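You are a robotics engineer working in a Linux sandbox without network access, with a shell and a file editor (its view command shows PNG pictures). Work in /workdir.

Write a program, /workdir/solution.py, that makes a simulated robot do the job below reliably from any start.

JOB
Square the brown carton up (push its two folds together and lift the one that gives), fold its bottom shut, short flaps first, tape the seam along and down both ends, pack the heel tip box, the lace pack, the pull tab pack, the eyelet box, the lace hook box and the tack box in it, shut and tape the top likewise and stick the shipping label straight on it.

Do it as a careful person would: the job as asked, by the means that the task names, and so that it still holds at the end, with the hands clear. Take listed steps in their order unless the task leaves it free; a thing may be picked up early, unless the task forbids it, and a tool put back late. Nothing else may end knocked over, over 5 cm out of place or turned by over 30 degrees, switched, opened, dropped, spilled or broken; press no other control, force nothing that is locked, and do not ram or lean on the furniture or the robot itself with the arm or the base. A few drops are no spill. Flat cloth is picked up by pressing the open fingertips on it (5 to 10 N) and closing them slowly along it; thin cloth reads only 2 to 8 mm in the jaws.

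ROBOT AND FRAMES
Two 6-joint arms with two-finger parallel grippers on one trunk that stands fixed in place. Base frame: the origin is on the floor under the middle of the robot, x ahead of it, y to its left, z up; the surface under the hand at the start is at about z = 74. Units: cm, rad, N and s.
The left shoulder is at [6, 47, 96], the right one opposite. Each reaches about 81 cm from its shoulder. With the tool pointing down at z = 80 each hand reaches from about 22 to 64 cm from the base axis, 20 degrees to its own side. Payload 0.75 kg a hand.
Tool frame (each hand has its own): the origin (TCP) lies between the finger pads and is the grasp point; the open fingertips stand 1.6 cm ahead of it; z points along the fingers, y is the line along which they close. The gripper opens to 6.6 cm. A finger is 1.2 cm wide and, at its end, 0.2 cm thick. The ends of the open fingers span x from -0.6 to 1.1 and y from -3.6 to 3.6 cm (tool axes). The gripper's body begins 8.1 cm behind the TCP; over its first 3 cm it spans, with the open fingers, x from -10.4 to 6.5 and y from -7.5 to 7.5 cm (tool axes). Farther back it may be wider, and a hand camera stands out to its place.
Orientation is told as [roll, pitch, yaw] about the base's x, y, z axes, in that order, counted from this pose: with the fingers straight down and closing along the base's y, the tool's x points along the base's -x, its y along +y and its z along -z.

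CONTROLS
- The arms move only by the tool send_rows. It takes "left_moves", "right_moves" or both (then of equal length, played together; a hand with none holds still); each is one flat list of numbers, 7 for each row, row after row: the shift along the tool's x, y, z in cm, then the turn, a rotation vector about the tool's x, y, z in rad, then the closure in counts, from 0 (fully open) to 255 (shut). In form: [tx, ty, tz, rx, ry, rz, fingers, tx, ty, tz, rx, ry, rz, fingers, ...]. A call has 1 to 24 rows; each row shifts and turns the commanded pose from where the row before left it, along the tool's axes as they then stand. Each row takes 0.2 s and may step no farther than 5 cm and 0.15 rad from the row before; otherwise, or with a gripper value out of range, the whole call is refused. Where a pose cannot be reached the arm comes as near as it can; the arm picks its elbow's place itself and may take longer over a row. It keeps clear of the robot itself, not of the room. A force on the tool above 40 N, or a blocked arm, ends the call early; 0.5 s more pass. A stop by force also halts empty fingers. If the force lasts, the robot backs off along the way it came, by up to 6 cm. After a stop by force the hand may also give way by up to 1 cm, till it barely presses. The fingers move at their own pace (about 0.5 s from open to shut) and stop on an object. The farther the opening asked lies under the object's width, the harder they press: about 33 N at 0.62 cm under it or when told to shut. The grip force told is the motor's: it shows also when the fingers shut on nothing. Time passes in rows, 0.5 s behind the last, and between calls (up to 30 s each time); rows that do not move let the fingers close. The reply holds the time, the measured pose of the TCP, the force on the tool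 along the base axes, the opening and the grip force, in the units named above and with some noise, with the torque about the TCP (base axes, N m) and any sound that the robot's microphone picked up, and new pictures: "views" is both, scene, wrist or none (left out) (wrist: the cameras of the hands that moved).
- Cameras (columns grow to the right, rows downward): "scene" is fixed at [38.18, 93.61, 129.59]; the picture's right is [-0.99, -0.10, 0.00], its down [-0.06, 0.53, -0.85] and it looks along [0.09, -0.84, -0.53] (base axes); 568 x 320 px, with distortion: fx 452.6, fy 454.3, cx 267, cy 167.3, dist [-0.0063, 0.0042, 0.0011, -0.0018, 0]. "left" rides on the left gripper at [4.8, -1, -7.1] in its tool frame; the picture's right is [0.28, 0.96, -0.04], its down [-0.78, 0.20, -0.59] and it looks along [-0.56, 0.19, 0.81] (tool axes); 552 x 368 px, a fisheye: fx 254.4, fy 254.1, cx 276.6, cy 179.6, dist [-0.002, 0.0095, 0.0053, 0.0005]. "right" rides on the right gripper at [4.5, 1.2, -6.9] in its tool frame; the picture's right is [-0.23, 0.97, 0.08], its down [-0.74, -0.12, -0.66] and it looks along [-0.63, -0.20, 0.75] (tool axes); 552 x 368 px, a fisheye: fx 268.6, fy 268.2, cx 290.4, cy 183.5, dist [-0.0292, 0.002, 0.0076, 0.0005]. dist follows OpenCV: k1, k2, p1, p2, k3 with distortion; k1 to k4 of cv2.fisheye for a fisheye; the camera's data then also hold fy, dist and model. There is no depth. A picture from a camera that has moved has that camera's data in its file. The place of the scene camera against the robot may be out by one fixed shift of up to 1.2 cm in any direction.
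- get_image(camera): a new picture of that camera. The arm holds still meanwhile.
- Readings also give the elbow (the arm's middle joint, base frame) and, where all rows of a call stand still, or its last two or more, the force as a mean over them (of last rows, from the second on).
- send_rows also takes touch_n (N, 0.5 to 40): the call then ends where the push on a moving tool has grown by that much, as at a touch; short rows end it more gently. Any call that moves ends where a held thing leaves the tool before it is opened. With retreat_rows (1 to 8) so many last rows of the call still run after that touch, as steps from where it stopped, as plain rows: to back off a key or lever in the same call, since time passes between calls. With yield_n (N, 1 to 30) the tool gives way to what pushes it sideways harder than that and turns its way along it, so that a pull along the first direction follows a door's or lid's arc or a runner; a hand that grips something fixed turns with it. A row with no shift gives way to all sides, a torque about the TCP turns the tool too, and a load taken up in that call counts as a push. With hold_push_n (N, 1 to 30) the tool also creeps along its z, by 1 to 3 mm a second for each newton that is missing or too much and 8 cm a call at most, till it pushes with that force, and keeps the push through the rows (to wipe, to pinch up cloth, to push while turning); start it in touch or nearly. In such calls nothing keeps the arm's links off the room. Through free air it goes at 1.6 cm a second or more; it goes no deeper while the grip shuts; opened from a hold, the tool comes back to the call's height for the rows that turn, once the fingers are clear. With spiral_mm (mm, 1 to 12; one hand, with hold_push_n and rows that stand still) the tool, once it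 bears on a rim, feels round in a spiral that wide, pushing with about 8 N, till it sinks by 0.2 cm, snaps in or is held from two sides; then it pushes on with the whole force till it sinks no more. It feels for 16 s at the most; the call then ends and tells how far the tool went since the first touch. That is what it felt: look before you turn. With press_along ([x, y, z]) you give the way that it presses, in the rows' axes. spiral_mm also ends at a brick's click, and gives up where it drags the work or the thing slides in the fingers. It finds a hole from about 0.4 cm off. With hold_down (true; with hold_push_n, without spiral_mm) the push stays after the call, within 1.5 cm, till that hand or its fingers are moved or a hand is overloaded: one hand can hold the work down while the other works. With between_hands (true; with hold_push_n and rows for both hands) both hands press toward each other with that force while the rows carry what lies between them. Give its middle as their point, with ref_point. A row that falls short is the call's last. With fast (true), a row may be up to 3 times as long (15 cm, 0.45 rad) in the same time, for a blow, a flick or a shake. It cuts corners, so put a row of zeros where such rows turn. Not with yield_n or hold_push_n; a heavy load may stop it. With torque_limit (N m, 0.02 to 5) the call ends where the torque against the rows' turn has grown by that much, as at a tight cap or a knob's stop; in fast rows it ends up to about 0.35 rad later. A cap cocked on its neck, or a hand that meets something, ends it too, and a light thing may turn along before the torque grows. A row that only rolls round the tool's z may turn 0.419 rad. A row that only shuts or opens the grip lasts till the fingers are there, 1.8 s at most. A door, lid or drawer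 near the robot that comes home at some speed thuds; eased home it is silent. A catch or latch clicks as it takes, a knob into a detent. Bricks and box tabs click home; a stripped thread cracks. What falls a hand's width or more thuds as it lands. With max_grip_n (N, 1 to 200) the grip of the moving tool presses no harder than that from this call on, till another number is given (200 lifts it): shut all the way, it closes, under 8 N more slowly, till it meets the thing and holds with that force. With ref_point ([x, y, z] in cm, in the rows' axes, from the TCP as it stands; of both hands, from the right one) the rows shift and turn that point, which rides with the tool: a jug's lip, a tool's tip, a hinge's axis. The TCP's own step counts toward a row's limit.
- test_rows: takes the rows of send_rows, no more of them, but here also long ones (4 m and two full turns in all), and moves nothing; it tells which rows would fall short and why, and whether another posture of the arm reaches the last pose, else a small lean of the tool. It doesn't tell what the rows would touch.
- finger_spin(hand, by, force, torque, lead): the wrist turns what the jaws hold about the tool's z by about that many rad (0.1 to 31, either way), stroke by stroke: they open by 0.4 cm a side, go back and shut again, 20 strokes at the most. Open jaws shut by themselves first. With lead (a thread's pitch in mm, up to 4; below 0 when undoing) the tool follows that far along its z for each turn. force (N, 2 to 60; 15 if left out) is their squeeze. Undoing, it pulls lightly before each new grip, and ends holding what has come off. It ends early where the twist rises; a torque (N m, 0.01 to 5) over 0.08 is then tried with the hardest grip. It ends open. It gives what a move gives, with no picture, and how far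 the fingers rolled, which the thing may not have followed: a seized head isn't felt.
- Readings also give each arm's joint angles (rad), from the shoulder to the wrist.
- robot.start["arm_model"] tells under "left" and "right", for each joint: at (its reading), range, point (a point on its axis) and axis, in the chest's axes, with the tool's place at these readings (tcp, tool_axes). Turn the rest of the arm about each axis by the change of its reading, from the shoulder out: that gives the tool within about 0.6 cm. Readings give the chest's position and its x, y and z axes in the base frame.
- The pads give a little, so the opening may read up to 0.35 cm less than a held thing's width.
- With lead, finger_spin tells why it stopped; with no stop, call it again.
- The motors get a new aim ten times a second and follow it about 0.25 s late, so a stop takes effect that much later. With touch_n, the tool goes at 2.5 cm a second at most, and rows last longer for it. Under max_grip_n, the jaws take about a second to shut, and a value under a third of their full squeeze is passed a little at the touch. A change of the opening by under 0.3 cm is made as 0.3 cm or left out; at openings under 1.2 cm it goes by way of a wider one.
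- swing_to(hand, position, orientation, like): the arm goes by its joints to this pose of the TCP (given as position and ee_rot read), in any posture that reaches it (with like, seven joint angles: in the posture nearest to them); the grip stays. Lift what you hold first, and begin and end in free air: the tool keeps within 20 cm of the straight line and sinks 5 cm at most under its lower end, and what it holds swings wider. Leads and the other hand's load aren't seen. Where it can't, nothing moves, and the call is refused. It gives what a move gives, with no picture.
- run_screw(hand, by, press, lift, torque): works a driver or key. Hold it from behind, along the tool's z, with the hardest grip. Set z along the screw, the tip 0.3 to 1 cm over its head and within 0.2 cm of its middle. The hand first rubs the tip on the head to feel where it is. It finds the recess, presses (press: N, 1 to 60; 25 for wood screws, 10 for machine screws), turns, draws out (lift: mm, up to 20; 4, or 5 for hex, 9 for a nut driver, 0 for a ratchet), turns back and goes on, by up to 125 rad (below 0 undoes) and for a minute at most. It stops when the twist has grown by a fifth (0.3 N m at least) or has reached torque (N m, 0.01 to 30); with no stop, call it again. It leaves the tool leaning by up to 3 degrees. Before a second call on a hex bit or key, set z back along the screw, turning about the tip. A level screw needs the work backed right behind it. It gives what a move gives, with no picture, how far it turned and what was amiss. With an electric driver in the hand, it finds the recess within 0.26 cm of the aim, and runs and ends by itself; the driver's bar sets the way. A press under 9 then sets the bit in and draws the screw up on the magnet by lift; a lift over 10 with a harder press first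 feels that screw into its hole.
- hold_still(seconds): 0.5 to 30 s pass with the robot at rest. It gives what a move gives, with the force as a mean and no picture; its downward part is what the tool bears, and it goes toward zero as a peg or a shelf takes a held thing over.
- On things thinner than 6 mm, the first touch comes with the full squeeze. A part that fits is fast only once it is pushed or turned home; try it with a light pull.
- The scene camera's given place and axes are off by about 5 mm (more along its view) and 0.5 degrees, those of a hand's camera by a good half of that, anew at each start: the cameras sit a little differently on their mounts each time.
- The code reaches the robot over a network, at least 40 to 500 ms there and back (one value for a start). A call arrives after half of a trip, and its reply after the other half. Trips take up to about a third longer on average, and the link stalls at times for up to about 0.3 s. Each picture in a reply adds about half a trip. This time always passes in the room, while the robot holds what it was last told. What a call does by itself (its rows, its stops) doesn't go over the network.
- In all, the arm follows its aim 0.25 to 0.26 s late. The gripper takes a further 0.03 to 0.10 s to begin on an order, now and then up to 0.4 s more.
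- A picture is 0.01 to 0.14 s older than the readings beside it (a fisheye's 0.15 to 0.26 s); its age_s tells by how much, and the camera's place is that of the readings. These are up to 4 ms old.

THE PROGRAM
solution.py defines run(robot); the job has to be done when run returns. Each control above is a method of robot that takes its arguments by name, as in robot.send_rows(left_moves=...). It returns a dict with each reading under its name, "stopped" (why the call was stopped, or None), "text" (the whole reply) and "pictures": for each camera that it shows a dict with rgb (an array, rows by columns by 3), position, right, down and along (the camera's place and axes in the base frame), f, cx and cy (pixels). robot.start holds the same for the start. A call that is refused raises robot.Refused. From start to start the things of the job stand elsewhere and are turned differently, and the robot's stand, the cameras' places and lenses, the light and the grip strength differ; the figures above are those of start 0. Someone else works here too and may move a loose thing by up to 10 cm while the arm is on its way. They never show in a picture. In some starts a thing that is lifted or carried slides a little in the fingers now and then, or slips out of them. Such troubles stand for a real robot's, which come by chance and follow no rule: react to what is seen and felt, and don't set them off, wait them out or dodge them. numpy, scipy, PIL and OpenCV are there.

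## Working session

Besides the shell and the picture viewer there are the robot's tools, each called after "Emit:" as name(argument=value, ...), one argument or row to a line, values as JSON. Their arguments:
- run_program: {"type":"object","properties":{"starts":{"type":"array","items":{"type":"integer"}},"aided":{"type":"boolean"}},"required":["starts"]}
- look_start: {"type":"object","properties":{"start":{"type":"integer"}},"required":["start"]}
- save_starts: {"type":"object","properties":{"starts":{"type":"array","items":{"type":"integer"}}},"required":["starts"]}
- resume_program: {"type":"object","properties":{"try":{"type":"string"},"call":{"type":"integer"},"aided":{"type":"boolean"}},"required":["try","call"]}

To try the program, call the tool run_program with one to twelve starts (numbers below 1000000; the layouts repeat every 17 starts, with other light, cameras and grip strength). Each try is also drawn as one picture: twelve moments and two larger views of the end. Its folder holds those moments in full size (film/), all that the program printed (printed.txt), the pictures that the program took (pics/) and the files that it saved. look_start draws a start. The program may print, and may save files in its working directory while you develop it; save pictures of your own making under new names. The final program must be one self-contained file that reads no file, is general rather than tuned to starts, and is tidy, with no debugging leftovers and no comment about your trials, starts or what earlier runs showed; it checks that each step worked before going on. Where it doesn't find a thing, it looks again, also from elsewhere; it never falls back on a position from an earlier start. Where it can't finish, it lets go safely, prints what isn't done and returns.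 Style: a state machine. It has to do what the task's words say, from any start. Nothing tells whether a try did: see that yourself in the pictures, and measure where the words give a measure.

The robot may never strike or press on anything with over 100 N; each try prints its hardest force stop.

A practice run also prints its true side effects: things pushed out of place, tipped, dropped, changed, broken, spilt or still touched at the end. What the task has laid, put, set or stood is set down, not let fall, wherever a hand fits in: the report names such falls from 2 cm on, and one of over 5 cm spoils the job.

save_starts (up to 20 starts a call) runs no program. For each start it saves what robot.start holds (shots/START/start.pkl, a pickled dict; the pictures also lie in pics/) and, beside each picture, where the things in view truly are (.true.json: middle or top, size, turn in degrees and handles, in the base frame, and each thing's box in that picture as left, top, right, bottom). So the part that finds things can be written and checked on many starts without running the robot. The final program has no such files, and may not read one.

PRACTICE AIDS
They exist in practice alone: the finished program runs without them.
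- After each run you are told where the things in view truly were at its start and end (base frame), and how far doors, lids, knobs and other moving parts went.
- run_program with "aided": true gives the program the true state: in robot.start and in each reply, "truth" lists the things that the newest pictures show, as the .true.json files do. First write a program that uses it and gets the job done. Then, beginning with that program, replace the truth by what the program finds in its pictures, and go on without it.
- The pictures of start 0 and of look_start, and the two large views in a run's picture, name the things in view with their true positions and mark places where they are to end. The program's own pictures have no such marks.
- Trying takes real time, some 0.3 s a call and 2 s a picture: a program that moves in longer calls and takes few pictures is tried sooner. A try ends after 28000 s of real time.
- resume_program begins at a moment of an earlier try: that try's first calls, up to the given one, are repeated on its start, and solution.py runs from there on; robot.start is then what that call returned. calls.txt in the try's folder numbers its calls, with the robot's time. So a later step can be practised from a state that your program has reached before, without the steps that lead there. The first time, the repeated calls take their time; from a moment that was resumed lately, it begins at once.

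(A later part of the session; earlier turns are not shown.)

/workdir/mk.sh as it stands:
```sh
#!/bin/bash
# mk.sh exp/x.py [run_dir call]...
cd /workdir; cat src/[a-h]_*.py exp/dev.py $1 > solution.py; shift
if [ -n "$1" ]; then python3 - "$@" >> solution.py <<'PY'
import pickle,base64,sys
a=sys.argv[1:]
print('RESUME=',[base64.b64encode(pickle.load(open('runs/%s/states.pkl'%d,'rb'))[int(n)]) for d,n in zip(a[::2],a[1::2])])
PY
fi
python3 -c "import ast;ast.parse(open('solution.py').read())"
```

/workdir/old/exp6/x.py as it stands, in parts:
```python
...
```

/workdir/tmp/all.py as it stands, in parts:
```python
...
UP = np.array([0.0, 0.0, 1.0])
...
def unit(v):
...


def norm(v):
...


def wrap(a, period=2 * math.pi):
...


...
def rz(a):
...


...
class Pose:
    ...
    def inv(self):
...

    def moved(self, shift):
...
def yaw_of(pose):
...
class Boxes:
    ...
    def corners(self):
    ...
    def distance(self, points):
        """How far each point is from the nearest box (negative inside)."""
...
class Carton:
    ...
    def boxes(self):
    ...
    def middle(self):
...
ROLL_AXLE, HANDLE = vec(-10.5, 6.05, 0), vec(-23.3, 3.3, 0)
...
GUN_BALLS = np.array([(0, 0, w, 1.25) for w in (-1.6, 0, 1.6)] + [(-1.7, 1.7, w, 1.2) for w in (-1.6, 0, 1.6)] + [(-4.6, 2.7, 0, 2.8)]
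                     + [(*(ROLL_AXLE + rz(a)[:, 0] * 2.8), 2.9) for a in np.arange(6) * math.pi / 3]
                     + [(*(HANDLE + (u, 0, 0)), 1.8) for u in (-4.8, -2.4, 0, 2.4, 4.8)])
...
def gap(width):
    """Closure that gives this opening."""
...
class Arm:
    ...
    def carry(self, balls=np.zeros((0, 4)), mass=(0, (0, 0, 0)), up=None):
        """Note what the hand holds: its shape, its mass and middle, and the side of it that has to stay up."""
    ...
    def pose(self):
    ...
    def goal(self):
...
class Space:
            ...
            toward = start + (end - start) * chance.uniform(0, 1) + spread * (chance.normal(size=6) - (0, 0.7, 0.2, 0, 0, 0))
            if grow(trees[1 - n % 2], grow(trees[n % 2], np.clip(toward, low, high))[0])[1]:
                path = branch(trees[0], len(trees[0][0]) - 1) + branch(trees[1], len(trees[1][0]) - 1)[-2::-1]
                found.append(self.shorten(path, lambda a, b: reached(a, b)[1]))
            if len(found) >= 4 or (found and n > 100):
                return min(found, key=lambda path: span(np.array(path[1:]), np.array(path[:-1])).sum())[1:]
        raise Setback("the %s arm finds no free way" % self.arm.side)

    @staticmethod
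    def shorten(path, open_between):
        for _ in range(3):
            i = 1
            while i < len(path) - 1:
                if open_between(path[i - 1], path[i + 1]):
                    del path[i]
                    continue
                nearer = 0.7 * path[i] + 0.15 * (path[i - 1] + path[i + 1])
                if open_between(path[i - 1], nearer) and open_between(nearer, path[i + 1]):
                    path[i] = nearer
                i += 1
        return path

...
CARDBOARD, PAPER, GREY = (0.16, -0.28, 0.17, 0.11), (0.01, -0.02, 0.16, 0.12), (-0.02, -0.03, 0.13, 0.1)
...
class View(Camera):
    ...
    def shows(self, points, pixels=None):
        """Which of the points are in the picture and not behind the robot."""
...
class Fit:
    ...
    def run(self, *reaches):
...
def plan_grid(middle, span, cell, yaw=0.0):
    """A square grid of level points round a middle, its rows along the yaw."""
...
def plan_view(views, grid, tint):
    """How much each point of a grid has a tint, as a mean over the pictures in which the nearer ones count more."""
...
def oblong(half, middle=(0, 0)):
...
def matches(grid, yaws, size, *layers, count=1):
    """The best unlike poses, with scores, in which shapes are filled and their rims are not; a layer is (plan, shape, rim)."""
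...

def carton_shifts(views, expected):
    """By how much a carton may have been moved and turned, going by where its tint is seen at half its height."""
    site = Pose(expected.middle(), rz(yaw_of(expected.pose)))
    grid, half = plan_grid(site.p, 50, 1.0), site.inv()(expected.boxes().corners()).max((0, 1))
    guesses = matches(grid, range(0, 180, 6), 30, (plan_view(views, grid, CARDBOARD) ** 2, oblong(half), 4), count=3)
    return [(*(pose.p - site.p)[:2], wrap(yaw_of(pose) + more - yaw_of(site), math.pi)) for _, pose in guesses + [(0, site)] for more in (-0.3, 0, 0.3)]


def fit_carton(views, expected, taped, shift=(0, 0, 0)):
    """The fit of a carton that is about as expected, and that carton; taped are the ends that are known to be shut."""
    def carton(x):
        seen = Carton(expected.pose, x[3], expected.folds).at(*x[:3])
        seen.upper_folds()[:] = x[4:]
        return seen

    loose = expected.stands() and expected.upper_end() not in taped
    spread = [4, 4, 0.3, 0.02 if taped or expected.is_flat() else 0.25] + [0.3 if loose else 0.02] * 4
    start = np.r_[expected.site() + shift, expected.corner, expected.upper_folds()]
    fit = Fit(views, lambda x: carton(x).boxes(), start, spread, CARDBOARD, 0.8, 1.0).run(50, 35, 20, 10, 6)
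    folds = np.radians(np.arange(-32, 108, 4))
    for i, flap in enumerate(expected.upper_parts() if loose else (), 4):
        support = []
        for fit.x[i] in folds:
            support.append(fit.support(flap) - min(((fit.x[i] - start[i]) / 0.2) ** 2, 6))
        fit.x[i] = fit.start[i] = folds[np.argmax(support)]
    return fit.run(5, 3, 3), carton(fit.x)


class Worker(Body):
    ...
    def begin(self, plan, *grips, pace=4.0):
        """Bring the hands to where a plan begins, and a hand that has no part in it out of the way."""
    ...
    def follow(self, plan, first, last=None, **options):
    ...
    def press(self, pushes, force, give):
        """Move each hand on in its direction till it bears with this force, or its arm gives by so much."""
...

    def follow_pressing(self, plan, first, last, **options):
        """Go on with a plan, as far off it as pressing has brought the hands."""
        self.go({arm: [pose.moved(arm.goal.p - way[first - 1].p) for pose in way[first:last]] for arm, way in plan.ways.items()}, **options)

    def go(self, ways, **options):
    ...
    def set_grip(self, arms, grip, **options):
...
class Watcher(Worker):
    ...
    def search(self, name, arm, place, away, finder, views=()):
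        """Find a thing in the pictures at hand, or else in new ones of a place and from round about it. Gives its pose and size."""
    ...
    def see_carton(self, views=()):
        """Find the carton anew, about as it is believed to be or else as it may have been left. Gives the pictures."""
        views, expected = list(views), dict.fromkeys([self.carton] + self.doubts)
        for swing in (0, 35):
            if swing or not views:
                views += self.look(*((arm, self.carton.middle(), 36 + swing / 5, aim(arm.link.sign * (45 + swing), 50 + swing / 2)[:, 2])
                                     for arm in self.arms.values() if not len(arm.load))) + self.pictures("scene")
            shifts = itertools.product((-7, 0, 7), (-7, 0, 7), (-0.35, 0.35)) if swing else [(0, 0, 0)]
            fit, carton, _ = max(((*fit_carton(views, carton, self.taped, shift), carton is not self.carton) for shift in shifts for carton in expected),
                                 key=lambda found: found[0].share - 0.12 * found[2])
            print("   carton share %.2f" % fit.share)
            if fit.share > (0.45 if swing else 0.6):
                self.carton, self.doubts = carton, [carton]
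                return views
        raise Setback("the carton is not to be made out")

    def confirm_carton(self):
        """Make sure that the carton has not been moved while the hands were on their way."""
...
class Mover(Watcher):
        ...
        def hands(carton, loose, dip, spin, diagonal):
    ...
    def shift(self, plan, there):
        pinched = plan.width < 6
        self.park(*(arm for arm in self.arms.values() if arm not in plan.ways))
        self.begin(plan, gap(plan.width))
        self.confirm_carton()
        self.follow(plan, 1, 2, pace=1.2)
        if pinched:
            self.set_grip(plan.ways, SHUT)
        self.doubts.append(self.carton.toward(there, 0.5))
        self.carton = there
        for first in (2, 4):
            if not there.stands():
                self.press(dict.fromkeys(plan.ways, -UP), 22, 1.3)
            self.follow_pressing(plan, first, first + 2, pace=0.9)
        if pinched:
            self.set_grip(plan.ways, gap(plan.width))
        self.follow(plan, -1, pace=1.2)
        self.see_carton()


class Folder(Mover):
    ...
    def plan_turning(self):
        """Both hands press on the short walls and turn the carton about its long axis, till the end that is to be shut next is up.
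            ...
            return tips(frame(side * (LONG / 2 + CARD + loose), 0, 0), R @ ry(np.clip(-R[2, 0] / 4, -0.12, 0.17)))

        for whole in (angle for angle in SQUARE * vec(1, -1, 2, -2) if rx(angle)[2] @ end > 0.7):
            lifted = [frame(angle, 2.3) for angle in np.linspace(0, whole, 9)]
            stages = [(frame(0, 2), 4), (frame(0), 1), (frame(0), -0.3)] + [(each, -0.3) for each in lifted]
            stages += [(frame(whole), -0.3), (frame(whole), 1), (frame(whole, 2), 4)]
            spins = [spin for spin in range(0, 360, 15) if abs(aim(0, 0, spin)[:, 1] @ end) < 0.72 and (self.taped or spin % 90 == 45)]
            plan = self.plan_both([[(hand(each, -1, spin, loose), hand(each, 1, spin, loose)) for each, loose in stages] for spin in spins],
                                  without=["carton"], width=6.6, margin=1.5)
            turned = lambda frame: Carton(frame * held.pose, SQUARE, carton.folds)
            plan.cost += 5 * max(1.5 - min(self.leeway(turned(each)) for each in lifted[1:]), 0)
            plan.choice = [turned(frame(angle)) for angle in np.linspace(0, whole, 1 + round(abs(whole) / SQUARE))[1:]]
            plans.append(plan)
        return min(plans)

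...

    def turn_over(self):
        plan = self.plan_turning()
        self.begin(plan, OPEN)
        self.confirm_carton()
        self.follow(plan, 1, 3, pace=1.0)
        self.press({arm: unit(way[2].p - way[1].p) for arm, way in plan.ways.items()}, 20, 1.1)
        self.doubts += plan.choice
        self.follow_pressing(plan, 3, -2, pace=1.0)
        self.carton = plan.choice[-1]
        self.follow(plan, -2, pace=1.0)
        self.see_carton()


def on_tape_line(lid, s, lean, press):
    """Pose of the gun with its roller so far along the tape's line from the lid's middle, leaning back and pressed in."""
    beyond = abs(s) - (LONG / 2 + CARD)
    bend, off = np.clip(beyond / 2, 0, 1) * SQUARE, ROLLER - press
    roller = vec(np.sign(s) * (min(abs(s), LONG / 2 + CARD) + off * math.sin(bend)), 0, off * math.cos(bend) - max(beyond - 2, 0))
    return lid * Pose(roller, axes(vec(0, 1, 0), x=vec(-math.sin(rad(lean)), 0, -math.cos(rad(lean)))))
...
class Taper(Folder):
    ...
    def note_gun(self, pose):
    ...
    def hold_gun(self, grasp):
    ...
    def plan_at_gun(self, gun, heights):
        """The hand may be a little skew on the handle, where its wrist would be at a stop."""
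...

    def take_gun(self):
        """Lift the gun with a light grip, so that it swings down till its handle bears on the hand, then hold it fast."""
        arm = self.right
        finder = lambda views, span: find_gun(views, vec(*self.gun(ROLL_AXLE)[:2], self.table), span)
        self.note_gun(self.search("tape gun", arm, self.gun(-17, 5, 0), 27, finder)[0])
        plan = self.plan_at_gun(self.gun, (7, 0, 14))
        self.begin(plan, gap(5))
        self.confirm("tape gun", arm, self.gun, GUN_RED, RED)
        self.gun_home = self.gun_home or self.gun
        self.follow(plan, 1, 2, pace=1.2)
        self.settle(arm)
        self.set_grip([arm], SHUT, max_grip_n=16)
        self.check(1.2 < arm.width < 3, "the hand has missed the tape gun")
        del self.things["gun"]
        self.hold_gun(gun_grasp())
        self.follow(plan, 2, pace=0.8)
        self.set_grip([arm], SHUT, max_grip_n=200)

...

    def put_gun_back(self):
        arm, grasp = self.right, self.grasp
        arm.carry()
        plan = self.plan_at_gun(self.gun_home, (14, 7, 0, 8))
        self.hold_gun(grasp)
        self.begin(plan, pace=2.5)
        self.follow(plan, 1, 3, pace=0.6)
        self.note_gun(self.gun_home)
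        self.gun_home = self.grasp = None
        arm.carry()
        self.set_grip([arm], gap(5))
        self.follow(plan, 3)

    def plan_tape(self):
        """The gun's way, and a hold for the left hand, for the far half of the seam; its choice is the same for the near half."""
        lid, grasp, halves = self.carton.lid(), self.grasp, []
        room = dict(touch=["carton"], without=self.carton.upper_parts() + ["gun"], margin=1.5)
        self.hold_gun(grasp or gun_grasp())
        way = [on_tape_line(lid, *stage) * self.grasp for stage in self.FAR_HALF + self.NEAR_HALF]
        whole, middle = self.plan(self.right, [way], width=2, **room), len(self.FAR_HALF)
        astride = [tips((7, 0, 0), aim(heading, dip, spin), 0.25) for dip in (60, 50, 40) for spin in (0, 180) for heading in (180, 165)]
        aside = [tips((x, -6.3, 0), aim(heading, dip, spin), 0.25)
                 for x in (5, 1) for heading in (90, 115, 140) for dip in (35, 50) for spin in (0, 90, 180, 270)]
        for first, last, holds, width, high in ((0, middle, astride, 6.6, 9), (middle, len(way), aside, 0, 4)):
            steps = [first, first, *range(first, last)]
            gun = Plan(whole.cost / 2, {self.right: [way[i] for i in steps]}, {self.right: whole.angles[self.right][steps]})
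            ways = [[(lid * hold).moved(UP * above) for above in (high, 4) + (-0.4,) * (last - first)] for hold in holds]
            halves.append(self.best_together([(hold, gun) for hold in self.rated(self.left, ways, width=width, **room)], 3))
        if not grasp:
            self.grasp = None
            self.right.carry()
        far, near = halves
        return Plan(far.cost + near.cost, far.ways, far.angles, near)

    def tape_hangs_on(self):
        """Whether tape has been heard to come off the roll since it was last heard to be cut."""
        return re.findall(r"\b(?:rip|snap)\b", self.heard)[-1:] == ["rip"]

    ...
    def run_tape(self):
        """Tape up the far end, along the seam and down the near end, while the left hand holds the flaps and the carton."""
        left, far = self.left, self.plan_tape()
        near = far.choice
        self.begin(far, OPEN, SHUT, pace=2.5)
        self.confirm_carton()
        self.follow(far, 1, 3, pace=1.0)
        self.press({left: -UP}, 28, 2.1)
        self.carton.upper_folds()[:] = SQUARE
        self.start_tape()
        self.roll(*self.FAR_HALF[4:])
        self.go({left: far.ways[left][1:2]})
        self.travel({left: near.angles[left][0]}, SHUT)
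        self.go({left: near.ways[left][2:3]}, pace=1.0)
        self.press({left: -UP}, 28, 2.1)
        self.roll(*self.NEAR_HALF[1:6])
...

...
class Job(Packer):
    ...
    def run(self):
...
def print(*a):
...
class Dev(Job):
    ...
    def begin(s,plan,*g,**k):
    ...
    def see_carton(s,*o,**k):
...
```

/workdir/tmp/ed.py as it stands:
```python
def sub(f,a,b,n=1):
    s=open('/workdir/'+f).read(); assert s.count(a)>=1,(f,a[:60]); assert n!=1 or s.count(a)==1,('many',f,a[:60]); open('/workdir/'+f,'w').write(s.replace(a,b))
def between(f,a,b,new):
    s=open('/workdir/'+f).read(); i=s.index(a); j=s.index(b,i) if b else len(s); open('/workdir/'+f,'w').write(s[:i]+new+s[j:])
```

```bash
cd /workdir && cat > tmp/e1.py <<'E'
from ed import *
between('src/e_see.py','def carton_shifts','def fit_carton','''def carton_shifts(views, expected):
    """By how much a carton may have been moved and turned, going by the room that all the pictures leave for it."""
    site = Pose(expected.middle(), rz(yaw_of(expected.pose)))
    half, guesses = site.inv()(expected.boxes().corners()).max((0, 1)), [(0, site)]
    for grid in (plan_grid(site(0, 0, z), 50, 1.0) for z in (0, 0.9 * half[2])):
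        plan = np.prod([plan_view([view], grid, CARDBOARD) + ~view.shows(grid) / 4 for view in views], 0) ** (1.5 / len(views))
        guesses += matches(grid, range(0, 180, 6), 30, (np.float32(plan), oblong(half), 4), count=2)
    return [(*(pose.p - site.p)[:2], wrap(yaw_of(pose) + more - yaw_of(site), math.pi)) for _, pose in guesses for more in (-0.25, 0.25)]


''')
between('src/f_work.py','            shifts = itertools.product((-7','                self.carton, self.doubts = carton','''            shifts = carton_shifts(views, self.carton) if swing else [(0, 0, 0)]
            fit, carton, _ = max(((*fit_carton(views, carton, self.taped, shift), carton is not self.carton) for shift in shifts for carton in expected),
                                 key=lambda found: found[0].share - 0.12 * found[2])
            print("   carton share %.2f" % fit.share)
            if fit.share > (0.56 if swing else 0.62):
''')
# turning
sub('src/g_fold.py','''without=["carton"], width=6.6, margin=1.5)
            turned''','''without=["carton"], width=4.5, margin=1.5)
            turned''')
between('src/g_fold.py','    def turn_over',None,'''    def turn_over(self):
        """A carton that meets the table too early has swung between the hands; it is laid back, or it would topple."""
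        plan = self.plan_turning()
        self.begin(plan, gap(plan.width))
        self.confirm_carton()
        self.follow(plan, 1, 3, pace=1.0)
        self.press({arm: unit(way[2].p - way[1].p) for arm, way in plan.ways.items()}, 25, 1.2)
        turning = self.pressed_on(plan, 2, -2)
        self.go(turning, pace=1.0)
        self.doubts += plan.choice
        upright = self.taped or sum((arm.pose.p - arm.goal.p)[2] for arm in turning) < 1.1 + 0.4 * self.setbacks
        if upright:
            self.carton = plan.choice[-1]
            self.follow(plan, -2, pace=1.0)
        else:
            self.go({arm: (plan.ways[arm][:2] + way)[::-1] for arm, way in turning.items()}, pace=1.0)
        self.see_carton()
''')
between('src/f_work.py','    def follow_pressing','    def go(','''    @staticmethod
    def pressed_on(plan, here, last):
        """The ways of a plan from here on, as far off it as pressing has brought the hands."""
        return {arm: [pose.moved(arm.goal.p - way[here].p) for pose in way[here:last]] for arm, way in plan.ways.items()}

''')
sub('src/g_fold.py','self.follow_pressing(plan, first, first + 2, pace=0.9)','self.go(self.pressed_on(plan, here, here + 3), pace=0.9)')
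sub('src/g_fold.py','for first in (2, 4):','for here in (1, 3):')
# taping
sub('src/h_job.py','self.press({left: -UP}, 28, 2.1)','self.press({left: -UP}, 27, 3.4)',2)
sub('src/h_job.py','''    def take_gun(self):''','''    def room_round(self, gun):
        return (self.carton.boxes().distance(gun(GUN_BALLS[:, :3])) - GUN_BALLS[:, 3]).min()

    def take_gun(self):''')
sub('src/h_job.py','''        self.note_gun(self.search("tape gun", arm, self.gun(-17, 5, 0), 27, finder)[0])
''','''        found, _ = self.search("tape gun", arm, self.gun(-17, 5, 0), 27, finder)
        if "gun" in self.things and norm(found(ROLL_AXLE) - self.gun(ROLL_AXLE)) > 3:
            self.gun_home = None
        self.note_gun(found)
''')
between('src/h_job.py','    def put_gun_back','        arm.carry()\n        self.set_grip([arm], gap(5))','''    def put_gun_back(self):
        """Lay the gun where it was, or a little farther from the carton."""
        arm, grasp = self.right, self.grasp
        away = unit((self.gun_home(ROLL_AXLE) - self.carton.middle()) * (1, 1, 0))
        place = self.gun_home.moved(away * np.clip(3.5 + 2 * self.setbacks - self.room_round(self.gun_home), 0, 2 + self.setbacks / 3))
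        arm.carry()
        plan = self.plan_at_gun(place, (14, 7, 0, 8))
        self.hold_gun(grasp)
        self.begin(plan, pace=2.5)
        self.follow(plan, 1, 3, pace=0.6)
        self.note_gun(place)
        self.grasp = None
''')
sub('src/h_job.py','''        if not grasp:
            self.grasp = None
            self.right.carry()
        far, near = halves
''','''        far, near = halves
        if not grasp:
            far.cost += max(4.5 - self.room_round(self.gun), 0) ** 2 / 3
            self.grasp = None
            self.right.carry()
''')
E
PYTHONPATH=tmp python3 tmp/e1.py; grep -n "^==" runs/084_start123/out.txt runs/084_start122/out.txt runs/084_start132/out.txt runs/084_start133/out.txt | grep -E "long|tape" | cut -c1-80; cat exp/all.py; ls exp | tr '\n' ' '
```

```text
runs/084_start123/out.txt:46:== shut_long_flaps #133 t288 real346 cpu42
runs/084_start123/out.txt:57:== tape #156 t369 real536 cpu74
runs/084_start122/out.txt:46:== shut_long_flaps #131 t332 real350 cpu38
runs/084_start122/out.txt:57:== tape #154 t411 real532 cpu64
runs/084_start132/out.txt:46:== shut_long_flaps #128 t300 real396 cpu40
runs/084_start132/out.txt:57:== tape #151 t388 real563 cpu77
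runs/084_start132/out.txt:80:== tape #201 t499 real744 cpu81
runs/084_start132/out.txt:200:== shut_long_flaps #414 t1006 real1509 cpu156
runs/084_start132/out.txt:216:== tape #451 t1113 real1672 cpu179
runs/084_start133/out.txt:46:== shut_long_flaps #128 t306 real439 cpu49
runs/084_start133/out.txt:57:== tape #152 t386 real559 cpu75
runs/084_start133/out.txt:67:== tape #171 t420 real595 cpu78
runs/084_start133/out.txt:97:== tape #237 t571 real834 cpu93
runs/084_start133/out.txt:120:== tape #285 t675 real1020 cpu97
def main(d): d.run()
all.py dev.py leaf.py o1.py pic.py squeeze.py stand.py tape0.py tape1.py until_short.py 
```

```bash
cd /workdir && cat > exp/one.py <<'E'
def main(d):
    first=d.state
    d.until=lambda: d.state!=first and d.state!='tape'
    d.run()
E
./mk.sh exp/one.py 084_start123 156 084_start132 151 084_start129 112 084_start133 128 084_start122 131
```

```text
(no output)
```

Emit:
resume_program(
  try="084_start123",
  call=156,
  aided=true,
)

```text
start 123: the program ran to its end; ended at 517 s after 70 calls; force stops 0; side effects: none; picture: runs/087_start123/film.png
truly, at the start (base frame, cm): brown carton middle [50.0, 11.5, 74.9], turned -107.0 degrees; heel tip box middle [67.0, 30.0, 77.1], turned 53.0 degrees; brown carton inside top [45.8, 12.8, 83.6], turned -107.0 degrees; lace pack middle [65.6, 40.6, 76.6], turned -86.0 degrees; pull tab pack middle [58.7, 31.2, 76.4], turned 83.0 degrees; eyelet box middle [57.4, 41.4, 76.9], turned -148.0 degrees; lace hook box middle [72.4, 41.0, 76.9], turned 9.0 degrees; tack box middle [75.5, 29.5, 76.8], turned 78.0 degrees; shipping label middle [66.8, -41.3, 82.2], turned -96.0 degrees; brown carton back bottom flap middle [36.0, -1.9, 75.9], turned to 0.0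 degrees (shut 90.0, open 0.0); brown carton right bottom flap middle [35.3, -5.4, 75.2], turned to -0.0 degrees (shut 90.0, open 0.0); brown carton back wall middle [44.9, -4.8, 75.9], turned to 178.0 degrees (shut 90.0, open 0.0); brown carton front bottom flap middle [41.1, 14.3, 74.9], turned to 0.0 degrees (shut 90.0, open 0.0); brown carton back top flap middle [53.9, -7.6, 75.9], turned to 0.0 degrees (shut 90.0, open 0.0); brown carton left bottom flap middle [42.5, 17.5, 75.6], turned to 0.0 degrees (shut 90.0, open 0.0); brown carton left wall middle [51.1, 14.8, 75.6], turned to 2.0 degrees (shut 90.0, open 0.0)
truly, at the end (base frame, cm): brown carton middle [41.0, -18.1, 88.4], turned -37.0 degrees; heel tip box middle [67.0, 30.0, 77.1], turned 53.0 degrees; brown carton inside top [46.2, -11.2, 92.8], turned -37.0 degrees; lace pack middle [65.6, 40.6, 76.6], turned -86.0 degrees; pull tab pack middle [58.7, 31.2, 76.4], turned 83.0 degrees; eyelet box middle [57.4, 41.4, 76.9], turned -148.0 degrees; lace hook box middle [72.4, 41.0, 76.9], turned 9.0 degrees; tack box middle [75.5, 29.5, 76.8], turned 78.0 degrees; shipping label middle [66.8, -41.3, 82.2], turned -96.0 degrees; brown carton right wall middle [56.1, -18.6, 88.4], turned to 88.3 degrees (shut 90.0, open 0.0); brown carton right bottom flap middle [52.8, -16.0, 93.0], turned to 90.0 degrees (shut 90.0, open 0.0); brown carton left bottom flap middle [40.0, -6.7, 93.0], turned to 90.0 degrees (shut 90.0, open 0.0); brown carton left wall middle [36.7, -4.0, 88.4], turned to 88.3 degrees (shut 90.0, open 0.0); brown carton front bottom flap middle [43.6, -14.7, 93.4], turned to 90.2 degrees (shut 90.0, open 0.0); brown carton right top flap middle [56.2, -18.7, 79.4], turned to -0.6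 degrees (shut 90.0, open 0.0); brown carton back bottom flap middle [49.2, -8.0, 93.4], turned to 90.3 degrees (shut 90.0, open 0.0)
truly, parts that move: brown carton back bottom flap turns from 90 (shut) to 0 (open) degrees: 0 at the start, 0 to 90.3 on the way, 90.3 at the end; brown carton right bottom flap turns from 90 (shut) to 0 (open) degrees: -0 at the start, -0 to 138.7 on the way, 90 at the end; brown carton back wall turns from 90 (shut) to 0 (open) degrees: 178 at the start, 48.1 to 178 on the way, 91.7 at the end; brown carton front bottom flap turns from 90 (shut) to 0 (open) degrees: 0 at the start, -1.4 to 90.3 on the way, 90.2 at the end; brown carton back top flap turns from 90 (shut) to 0 (open) degrees: 0 at the start, -1.2 to 3.2 on the way, 0.3 at the end; brown carton left bottom flap turns from 90 (shut) to 0 (open) degrees: 0 at the start, -0.3 to 145.2 on the way, 90 at the end; brown carton left wall turns from 90 (shut) to 0 (open) degrees: 2 at the start, 2 to 131.9 on the way, 88.3 at the end; brown carton left top flap turns from 90 (shut) to 0 (open) degrees: 0 at the start, 0 to 0.5 on the way, 0.4 at the end
```

Emit:
resume_program(
  try="084_start129",
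  call=112,
  aided=true,
)

```text
start 129: the program ran to its end; ended at 267 s after 11 calls; force stops 0; side effects: none; picture: runs/088_start129/film.png
truly, at the start (base frame, cm): brown carton middle [43.0, -0.9, 74.6], turned -78.0 degrees; heel tip box middle [44.0, 29.1, 76.8], turned -49.0 degrees; brown carton inside top [38.7, -1.8, 83.2], turned -78.0 degrees; lace pack middle [33.4, 27.9, 76.2], turned -41.0 degrees; pull tab pack middle [42.2, 20.3, 76.0], turned -22.0 degrees; eyelet box middle [33.3, 20.7, 76.5], turned -24.0 degrees; lace hook box middle [32.5, 36.3, 76.5], turned -107.0 degrees; tack box middle [43.2, 37.5, 76.4], turned 39.0 degrees; shipping label middle [76.2, -33.3, 81.9], turned -100.0 degrees; spares board middle [38.4, 28.5, 74.7], turned -174.0 degrees; brown carton left bottom flap middle [33.5, 0.7, 75.2], turned to 0.0 degrees (shut 90.0, open 0.0); brown carton front bottom flap middle [33.8, -2.8, 74.6], turned to 0.0 degrees (shut 90.0, open 0.0); brown carton back bottom flap middle [37.4, -19.5, 75.5], turned to 0.0 degrees (shut 90.0, open 0.0); brown carton left wall middle [42.3, 2.5, 75.2], turned to 2.0 degrees (shut 90.0, open 0.0); brown carton left top flap middle [51.1, 4.4, 75.2], turned to 0.0 degrees (shut 90.0, open 0.0); brown carton right bottom flap middle [38.5, -22.8, 74.9], turned to -0.0 degrees (shut 90.0, open 0.0)
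truly, at the end (base frame, cm): brown carton middle [34.6, -15.5, 88.0], turned -84.0 degrees; heel tip box middle [44.0, 29.1, 76.8], turned -49.0 degrees; brown carton inside top [43.2, -14.5, 92.5], turned -84.0 degrees; lace pack middle [33.4, 27.9, 76.2], turned -41.0 degrees; pull tab pack middle [42.2, 20.3, 76.0], turned -22.0 degrees; eyelet box middle [33.3, 20.7, 76.5], turned -24.0 degrees; lace hook box middle [32.5, 36.3, 76.5], turned -107.0 degrees; tack box middle [43.2, 37.5, 76.4], turned 39.0 degrees; shipping label middle [76.2, -33.3, 81.9], turned -100.0 degrees; brown carton left bottom flap middle [41.8, -2.2, 97.0], turned to 0.0 degrees (shut 90.0, open 0.0); brown carton right bottom flap middle [44.5, -26.4, 97.0], turned to -0.0 degrees (shut 90.0, open 0.0); brown carton front bottom flap middle [34.6, -15.5, 97.4], turned to 0.0 degrees (shut 90.0, open 0.0); brown carton right wall middle [44.5, -26.4, 88.0], turned to 91.4 degrees (shut 90.0, open 0.0); brown carton left wall middle [41.8, -2.2, 88.0], turned to 91.4 degrees (shut 90.0, open 0.0); brown carton back bottom flap middle [51.8, -13.1, 97.4], turned to 0.0 degrees (shut 90.0, open 0.0); brown carton right top flap middle [44.5, -26.4, 79.0], turned to -0.0 degrees (shut 90.0, open 0.0)
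truly, parts that move: brown carton left bottom flap turns from 90 (shut) to 0 (open) degrees: 0 at the start, 0 to 0 on the way, 0 at the end; brown carton front bottom flap turns from 90 (shut) to 0 (open) degrees: 0 at the start, 0 to 0 on the way, 0 at the end; brown carton back bottom flap turns from 90 (shut) to 0 (open) degrees: 0 at the start, 0 to 0 on the way, 0 at the end; brown carton left wall turns from 90 (shut) to 0 (open) degrees: 2 at the start, 2 to 97.6 on the way, 91.4 at the end; brown carton left top flap turns from 90 (shut) to 0 (open) degrees: 0 at the start, 0 to 0 on the way, 0 at the end; brown carton right bottom flap turns from 90 (shut) to 0 (open) degrees: -0 at the start, -0 to -0 on the way, -0 at the end; brown carton right wall turns from 90 (shut) to 0 (open) degrees: 2 at the start, 2 to 133.1 on the way, 91.4 at the end; brown carton back wall turns from 90 (shut) to 0 (open) degrees: 178 at the start, 46.9 to 178 on the way, 89.5 at the end
```

```bash
cd /workdir && cat runs/087_*/out.txt runs/088_*/out.txt | cut -c1-200 | grep -v "rip"
```

```text
== tape #156 t369 real0 cpu0
   search tape gun 0.9142857142857143 [ 59.66 -34.42  77.72]
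   #158 begin take_gun cost 2.7 choice 81 ['r']
   confirm tape gun 0.6766917293233082 [0.4  0.13 0.03] 0.0012755747469224143
   #167 begin see_grasp cost 0.1 choice 10 ['r']
   grasp [ 40.08 -16.73  -1.98  -0.08  -0.01  -0.  ] 0.88
       TRUE gun [-0.   -0.15  0.18] [ 0.03 -0.24  0.05]
   #173 begin run_tape cost 2.3 choice 1.2940609232259248 ['l', 'r']
   confirm carton 0.8291457286432161 189
   pressed [(20, np.float64(3.4))]
   wall -20.0 press 2.9 given 1.9
   wall -17.5 press 3.3 given 2.0
   wall -15.0 press 3.3 given 1.9
   pressed [(18, np.float64(3.5))]
   wall 15.2 press 3.0 given 1.5
   wall 17.3 press 3.4 given 1.5
   wall 19.5 press 3.8 given 1.6
   TXT 210 heard: snap
   #213 begin put_gun_back cost 2.0 choice 6 ['r']
   carton share 0.88
       seen  (46.2 -11.3 88.6) yaw -36.7 up -1.00 corner 87.7 [ 89 101  90  96]
       TRUE  (46.2 -11.5 88.6) yaw -36.9 up -1.00 corner 88.3 [90 90 90 90]
   tape [1.0, 1.0, 1.0]
== turn #226 t516 real219 cpu8
END #226 t516 real219
== stand #112 t242 real0 cpu1
   #112 begin turn_over cost 3.1 choice [<<run_path>.Carton  ['l', 'r']
   confirm carton 0.8888888888888888 89
   pressed [(26, np.float64(0.6)), (16, np.float64(1.2))]
   carton share 0.83
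       seen  (43.4 -14.7 88.1) yaw -83.5 up -1.00 corner 90.9 [-1 -2  1  0]
== shut_short_flaps #123 t266 real29 cpu4
END #123 t266 real29
```

```bash
cd /workdir && ./mk.sh exp/all.py
```

```text
(no output)
```

Emit:
run_program(
  starts=[205,212,213,215,219,207,208,214,217,218,206,210],
  aided=true,
)

```text
start 205: the program ran to its end; ended at 1282 s after 587 calls; force stops 1, the hardest at 40 N; side effects: none; picture: runs/089_start205/film.png
truly, at the start (base frame, cm): brown carton middle [43.6, 16.3, 74.9], turned -77.0 degrees; heel tip box middle [27.8, 41.4, 77.2], turned 5.0 degrees; brown carton inside top [39.3, 15.4, 83.6], turned -77.0 degrees; lace pack middle [24.3, 47.4, 76.5], turned 6.0 degrees; pull tab pack middle [37.9, 46.7, 76.4], turned 49.0 degrees; eyelet box middle [41.0, 39.3, 76.9], turned 146.0 degrees; lace hook box middle [33.0, 53.5, 76.9], turned -70.0 degrees; tack box middle [32.1, 34.1, 76.8], turned 155.0 degrees; shipping label middle [73.0, -24.3, 82.3], turned -78.0 degrees; brown carton back bottom flap middle [38.2, -2.3, 75.9], turned to 0.0 degrees (shut 90.0, open 0.0); brown carton right bottom flap middle [39.3, -5.6, 75.2], turned to -0.0 degrees (shut 90.0, open 0.0); brown carton front bottom flap middle [34.5, 14.3, 74.9], turned to 0.0 degrees (shut 90.0, open 0.0); brown carton left bottom flap middle [34.1, 17.8, 75.6], turned to 0.0 degrees (shut 90.0, open 0.0); brown carton back wall middle [47.3, -0.2, 75.9], turned to 178.0 degrees (shut 90.0, open 0.0); brown carton left wall middle [42.8, 19.8, 75.6], turned to 2.0 degrees (shut 90.0, open 0.0); spares board middle [32.5, 44.2, 75.0], turned 30.0 degrees
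truly, at the end (base frame, cm): brown carton middle [43.4, 8.0, 80.0], turned -29.0 degrees; shipping label middle [37.8, -3.1, 85.3], turned -119.0 degrees; spares board middle [32.6, 44.1, 75.0], turned 30.0 degrees; red tape gun middle [49.7, -21.9, 77.7], turned 38.0 degrees; brown carton back wall middle [35.4, -7.5, 80.0], turned to 91.4 degrees (shut 90.0, open 0.0); brown carton back top flap middle [37.4, -3.7, 85.1], turned to 90.2 degrees (shut 90.0, open 0.0); brown carton front top flap middle [41.3, 4.2, 85.1], turned to 90.2 degrees (shut 90.0, open 0.0); brown carton left top flap middle [32.5, 4.1, 84.7], turned to 90.0 degrees (shut 90.0, open 0.0); brown carton right top flap middle [46.2, -3.6, 84.7], turned to 90.0 degrees (shut 90.0, open 0.0); brown carton left wall middle [28.7, 6.1, 80.0], turned to 88.6 degrees (shut 90.0, open 0.0)
truly, parts that move: brown carton back bottom flap turns from 90 (shut) to 0 (open) degrees: 0 at the start, 0 to 90.3 on the way, 90 at the end; brown carton right bottom flap turns from 90 (shut) to 0 (open) degrees: -0 at the start, -0 to 143 on the way, 89.7 at the end; brown carton front bottom flap turns from 90 (shut) to 0 (open) degrees: 0 at the start, 0 to 90.3 on the way, 90 at the end; brown carton left bottom flap turns from 90 (shut) to 0 (open) degrees: 0 at the start, -0.3 to 143 on the way, 89.7 at the end; brown carton back wall turns from 90 (shut) to 0 (open) degrees: 178 at the start, 47.5 to 178 on the way, 91.4 at the end; brown carton left wall turns from 90 (shut) to 0 (open) degrees: 2 at the start, 2 to 96.5 on the way, 88.6 at the end; brown carton left top flap turns from 90 (shut) to 0 (open) degrees: 0 at the start, 0 to 124.7 on the way, 90 at the end; brown carton front top flap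 turns from 90 (shut) to 0 (open) degrees: 0 at the start, 0 to 90.3 on the way, 90.2 at the end

start 212: the program ran to its end; ended at 1531 s after 665 calls; force stops 4, the hardest at 42 N; side effects: none; picture: runs/089_start212/film.png
truly, at the start (base frame, cm): brown carton middle [43.1, -5.7, 74.8], turned -76.0 degrees; heel tip box middle [51.2, 27.6, 77.0], turned -154.0 degrees; brown carton inside top [38.8, -6.7, 83.4], turned -76.0 degrees; lace pack middle [60.8, 33.3, 76.5], turned 24.0 degrees; pull tab pack middle [48.0, 36.4, 76.3], turned 0.0 degrees; eyelet box middle [52.6, 19.5, 76.8], turned 25.0 degrees; lace hook box middle [62.3, 26.0, 76.8], turned 16.0 degrees; tack box middle [58.5, 41.5, 76.7], turned 172.0 degrees; shipping label middle [77.7, -36.2, 82.1], turned -86.0 degrees; brown carton front bottom flap middle [34.0, -7.9, 74.8], turned to 0.0 degrees (shut 90.0, open 0.0); brown carton left bottom flap middle [33.6, -4.4, 75.4], turned to 0.0 degrees (shut 90.0, open 0.0); brown carton back bottom flap middle [38.0, -24.4, 75.7], turned to 0.0 degrees (shut 90.0, open 0.0); brown carton left wall middle [42.3, -2.2, 75.4], turned to 2.0 degrees (shut 90.0, open 0.0); brown carton back wall middle [47.1, -22.2, 75.7], turned to 178.0 degrees (shut 90.0, open 0.0); brown carton right bottom flap middle [39.2, -27.7, 75.1], turned to -0.0 degrees (shut 90.0, open 0.0); brown carton right wall middle [48.0, -25.6, 75.1], turned to 2.0 degrees (shut 90.0, open 0.0)
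truly, at the end (base frame, cm): brown carton middle [49.2, 0.5, 79.8], turned -34.0 degrees; shipping label middle [42.8, -10.4, 85.1], turned -124.0 degrees; red tape gun middle [54.9, -41.8, 77.5], turned -11.0 degrees; spares board middle [55.4, 31.1, 74.9], turned 19.0 degrees; brown carton back wall middle [39.8, -14.1, 79.8], turned to 91.3 degrees (shut 90.0, open 0.0); brown carton back top flap middle [42.2, -10.5, 84.9], turned to 90.0 degrees (shut 90.0, open 0.0); brown carton right top flap middle [51.0, -11.3, 84.5], turned to 90.0 degrees (shut 90.0, open 0.0); brown carton right wall middle [54.6, -13.6, 79.8], turned to 88.7 degrees (shut 90.0, open 0.0); brown carton back bottom flap middle [42.2, -10.5, 74.8], turned to 90.0 degrees (shut 90.0, open 0.0); brown carton left top flap middle [38.0, -2.3, 84.5], turned to 90.0 degrees (shut 90.0, open 0.0)
truly, parts that move: brown carton front bottom flap turns from 90 (shut) to 0 (open) degrees: 0 at the start, -1.2 to 90.3 on the way, 90 at the end; brown carton left bottom flap turns from 90 (shut) to 0 (open) degrees: 0 at the start, -0.5 to 141.8 on the way, 89.7 at the end; brown carton back bottom flap turns from 90 (shut) to 0 (open) degrees: 0 at the start, 0 to 90.3 on the way, 90 at the end; brown carton left wall turns from 90 (shut) to 0 (open) degrees: 2 at the start, 2 to 96.8 on the way, 88.7 at the end; brown carton back wall turns from 90 (shut) to 0 (open) degrees: 178 at the start, 45.8 to 178 on the way, 91.3 at the end; brown carton right bottom flap turns from 90 (shut) to 0 (open) degrees: -0 at the start, -1.1 to 144.8 on the way, 89.7 at the end; brown carton right wall turns from 90 (shut) to 0 (open) degrees: 2 at the start, 2 to 134.2 on the way, 88.7 at the end; brown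 carton back top flap turns from 90 (shut) to 0 (open) degrees: 0 at the start, -0.2 to 90.3 on the way, 90 at the end

start 213: the program ran to its end; ended at 1276 s after 573 calls; force stops 0; side effects: none; picture: runs/089_start213/film.png
truly, at the start (base frame, cm): brown carton middle [48.7, 4.2, 75.1], turned -114.0 degrees; heel tip box middle [55.4, 37.1, 77.3], turned 87.0 degrees; brown carton inside top [44.6, 6.0, 83.8], turned -114.0 degrees; lace pack middle [63.2, 42.3, 76.7], turned 118.0 degrees; pull tab pack middle [62.8, 28.6, 76.6], turned 56.0 degrees; eyelet box middle [54.2, 25.3, 77.0], turned 92.0 degrees; lace hook box middle [48.9, 31.9, 77.0], turned 143.0 degrees; tack box middle [69.3, 35.2, 76.9], turned -46.0 degrees; shipping label middle [63.6, -45.3, 82.4], turned -127.0 degrees; brown carton back bottom flap middle [33.1, -7.4, 76.1], turned to 0.0 degrees (shut 90.0, open 0.0); brown carton right bottom flap middle [32.0, -10.8, 75.4], turned to -0.0 degrees (shut 90.0, open 0.0); brown carton back wall middle [41.6, -11.3, 76.1], turned to 178.0 degrees (shut 90.0, open 0.0); spares board middle [58.7, 32.9, 75.2], turned -52.0 degrees; brown carton front bottom flap middle [40.1, 8.1, 75.1], turned to 0.0 degrees (shut 90.0, open 0.0); brown carton left bottom flap middle [41.9, 11.1, 75.8], turned to 0.0 degrees (shut 90.0, open 0.0); brown carton back top flap middle [50.2, -15.2, 76.1], turned to 0.0 degrees (shut 90.0, open 0.0)
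truly, at the end (base frame, cm): brown carton middle [44.9, -1.7, 80.1], turned -28.0 degrees; shipping label middle [38.6, -12.2, 85.4], turned -119.0 degrees; red tape gun middle [38.3, -37.1, 77.8], turned 25.0 degrees; brown carton back wall middle [36.7, -17.0, 80.1], turned to 90.3 degrees (shut 90.0, open 0.0); brown carton back top flap middle [38.8, -13.2, 85.2], turned to 89.9 degrees (shut 90.0, open 0.0); spares board middle [58.7, 34.2, 75.2], turned -56.0 degrees; brown carton right top flap middle [47.7, -13.1, 84.8], turned to 90.0 degrees (shut 90.0, open 0.0); label feeder middle [65.6, -46.9, 78.7], turned -127.0 degrees; brown carton right wall middle [51.5, -15.1, 80.1], turned to 89.7 degrees (shut 90.0, open 0.0); brown carton back bottom flap middle [38.8, -13.2, 75.1], turned to 90.0 degrees (shut 90.0, open 0.0); brown carton left top flap middle [33.9, -5.6, 84.8], turned to 90.0 degrees (shut 90.0, open 0.0); brown carton front top flap middle [42.8, -5.5, 85.2], turned to 90.3 degrees (shut 90.0, open 0.0)
truly, parts that move: brown carton back bottom flap turns from 90 (shut) to 0 (open) degrees: 0 at the start, 0 to 90.3 on the way, 90 at the end; brown carton right bottom flap turns from 90 (shut) to 0 (open) degrees: -0 at the start, -0.7 to 140 on the way, 89.7 at the end; brown carton back wall turns from 90 (shut) to 0 (open) degrees: 178 at the start, 47.6 to 178 on the way, 90.3 at the end; brown carton front bottom flap turns from 90 (shut) to 0 (open) degrees: 0 at the start, -1.4 to 90.3 on the way, 90 at the end; brown carton left bottom flap turns from 90 (shut) to 0 (open) degrees: 0 at the start, -0.8 to 143.9 on the way, 89.7 at the end; brown carton back top flap turns from 90 (shut) to 0 (open) degrees: 0 at the start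, -2.7 to 90.3 on the way, 89.9 at the end; brown carton right top flap turns from 90 (shut) to 0 (open) degrees: -0 at the start, -0 to 119.9 on the way, 90 at the end; brown carton right wall turns from 90 (shut) to 0 (open) degrees: 2 at the start, 2 to 90 on the way, 89.7 at the end

start 215: the program ran to its end; ended at 1478 s after 569 calls; force stops 0; side effects: none; picture: runs/089_start215/film.png
truly, at the start (base frame, cm): brown carton middle [37.2, 7.3, 73.2], turned -60.0 degrees; heel tip box middle [36.0, 38.8, 75.3], turned -174.0 degrees; brown carton inside top [33.3, 5.0, 81.9], turned -60.0 degrees; lace pack middle [46.0, 40.9, 75.0], turned 178.0 degrees; pull tab pack middle [37.0, 47.9, 74.8], turned -163.0 degrees; eyelet box middle [46.6, 50.6, 75.1], turned -10.0 degrees; lace hook box middle [47.6, 33.8, 75.1], turned 79.0 degrees; tack box middle [37.7, 31.2, 75.0], turned -37.0 degrees; shipping label middle [73.4, -31.1, 80.6], turned -56.0 degrees; brown carton left bottom flap middle [27.6, 5.8, 73.9], turned to 0.0 degrees (shut 90.0, open 0.0); brown carton front bottom flap middle [29.1, 2.5, 73.2], turned to 0.0 degrees (shut 90.0, open 0.0); brown carton left wall middle [35.4, 10.3, 73.9], turned to 2.0 degrees (shut 90.0, open 0.0); brown carton back bottom flap middle [37.7, -12.1, 74.2], turned to 0.0 degrees (shut 90.0, open 0.0); brown carton back wall middle [45.8, -7.4, 74.2], turned to 178.0 degrees (shut 90.0, open 0.0); brown carton left top flap middle [43.2, 14.9, 73.9], turned to 0.0 degrees (shut 90.0, open 0.0); spares board middle [42.1, 40.8, 73.3], turned 8.0 degrees
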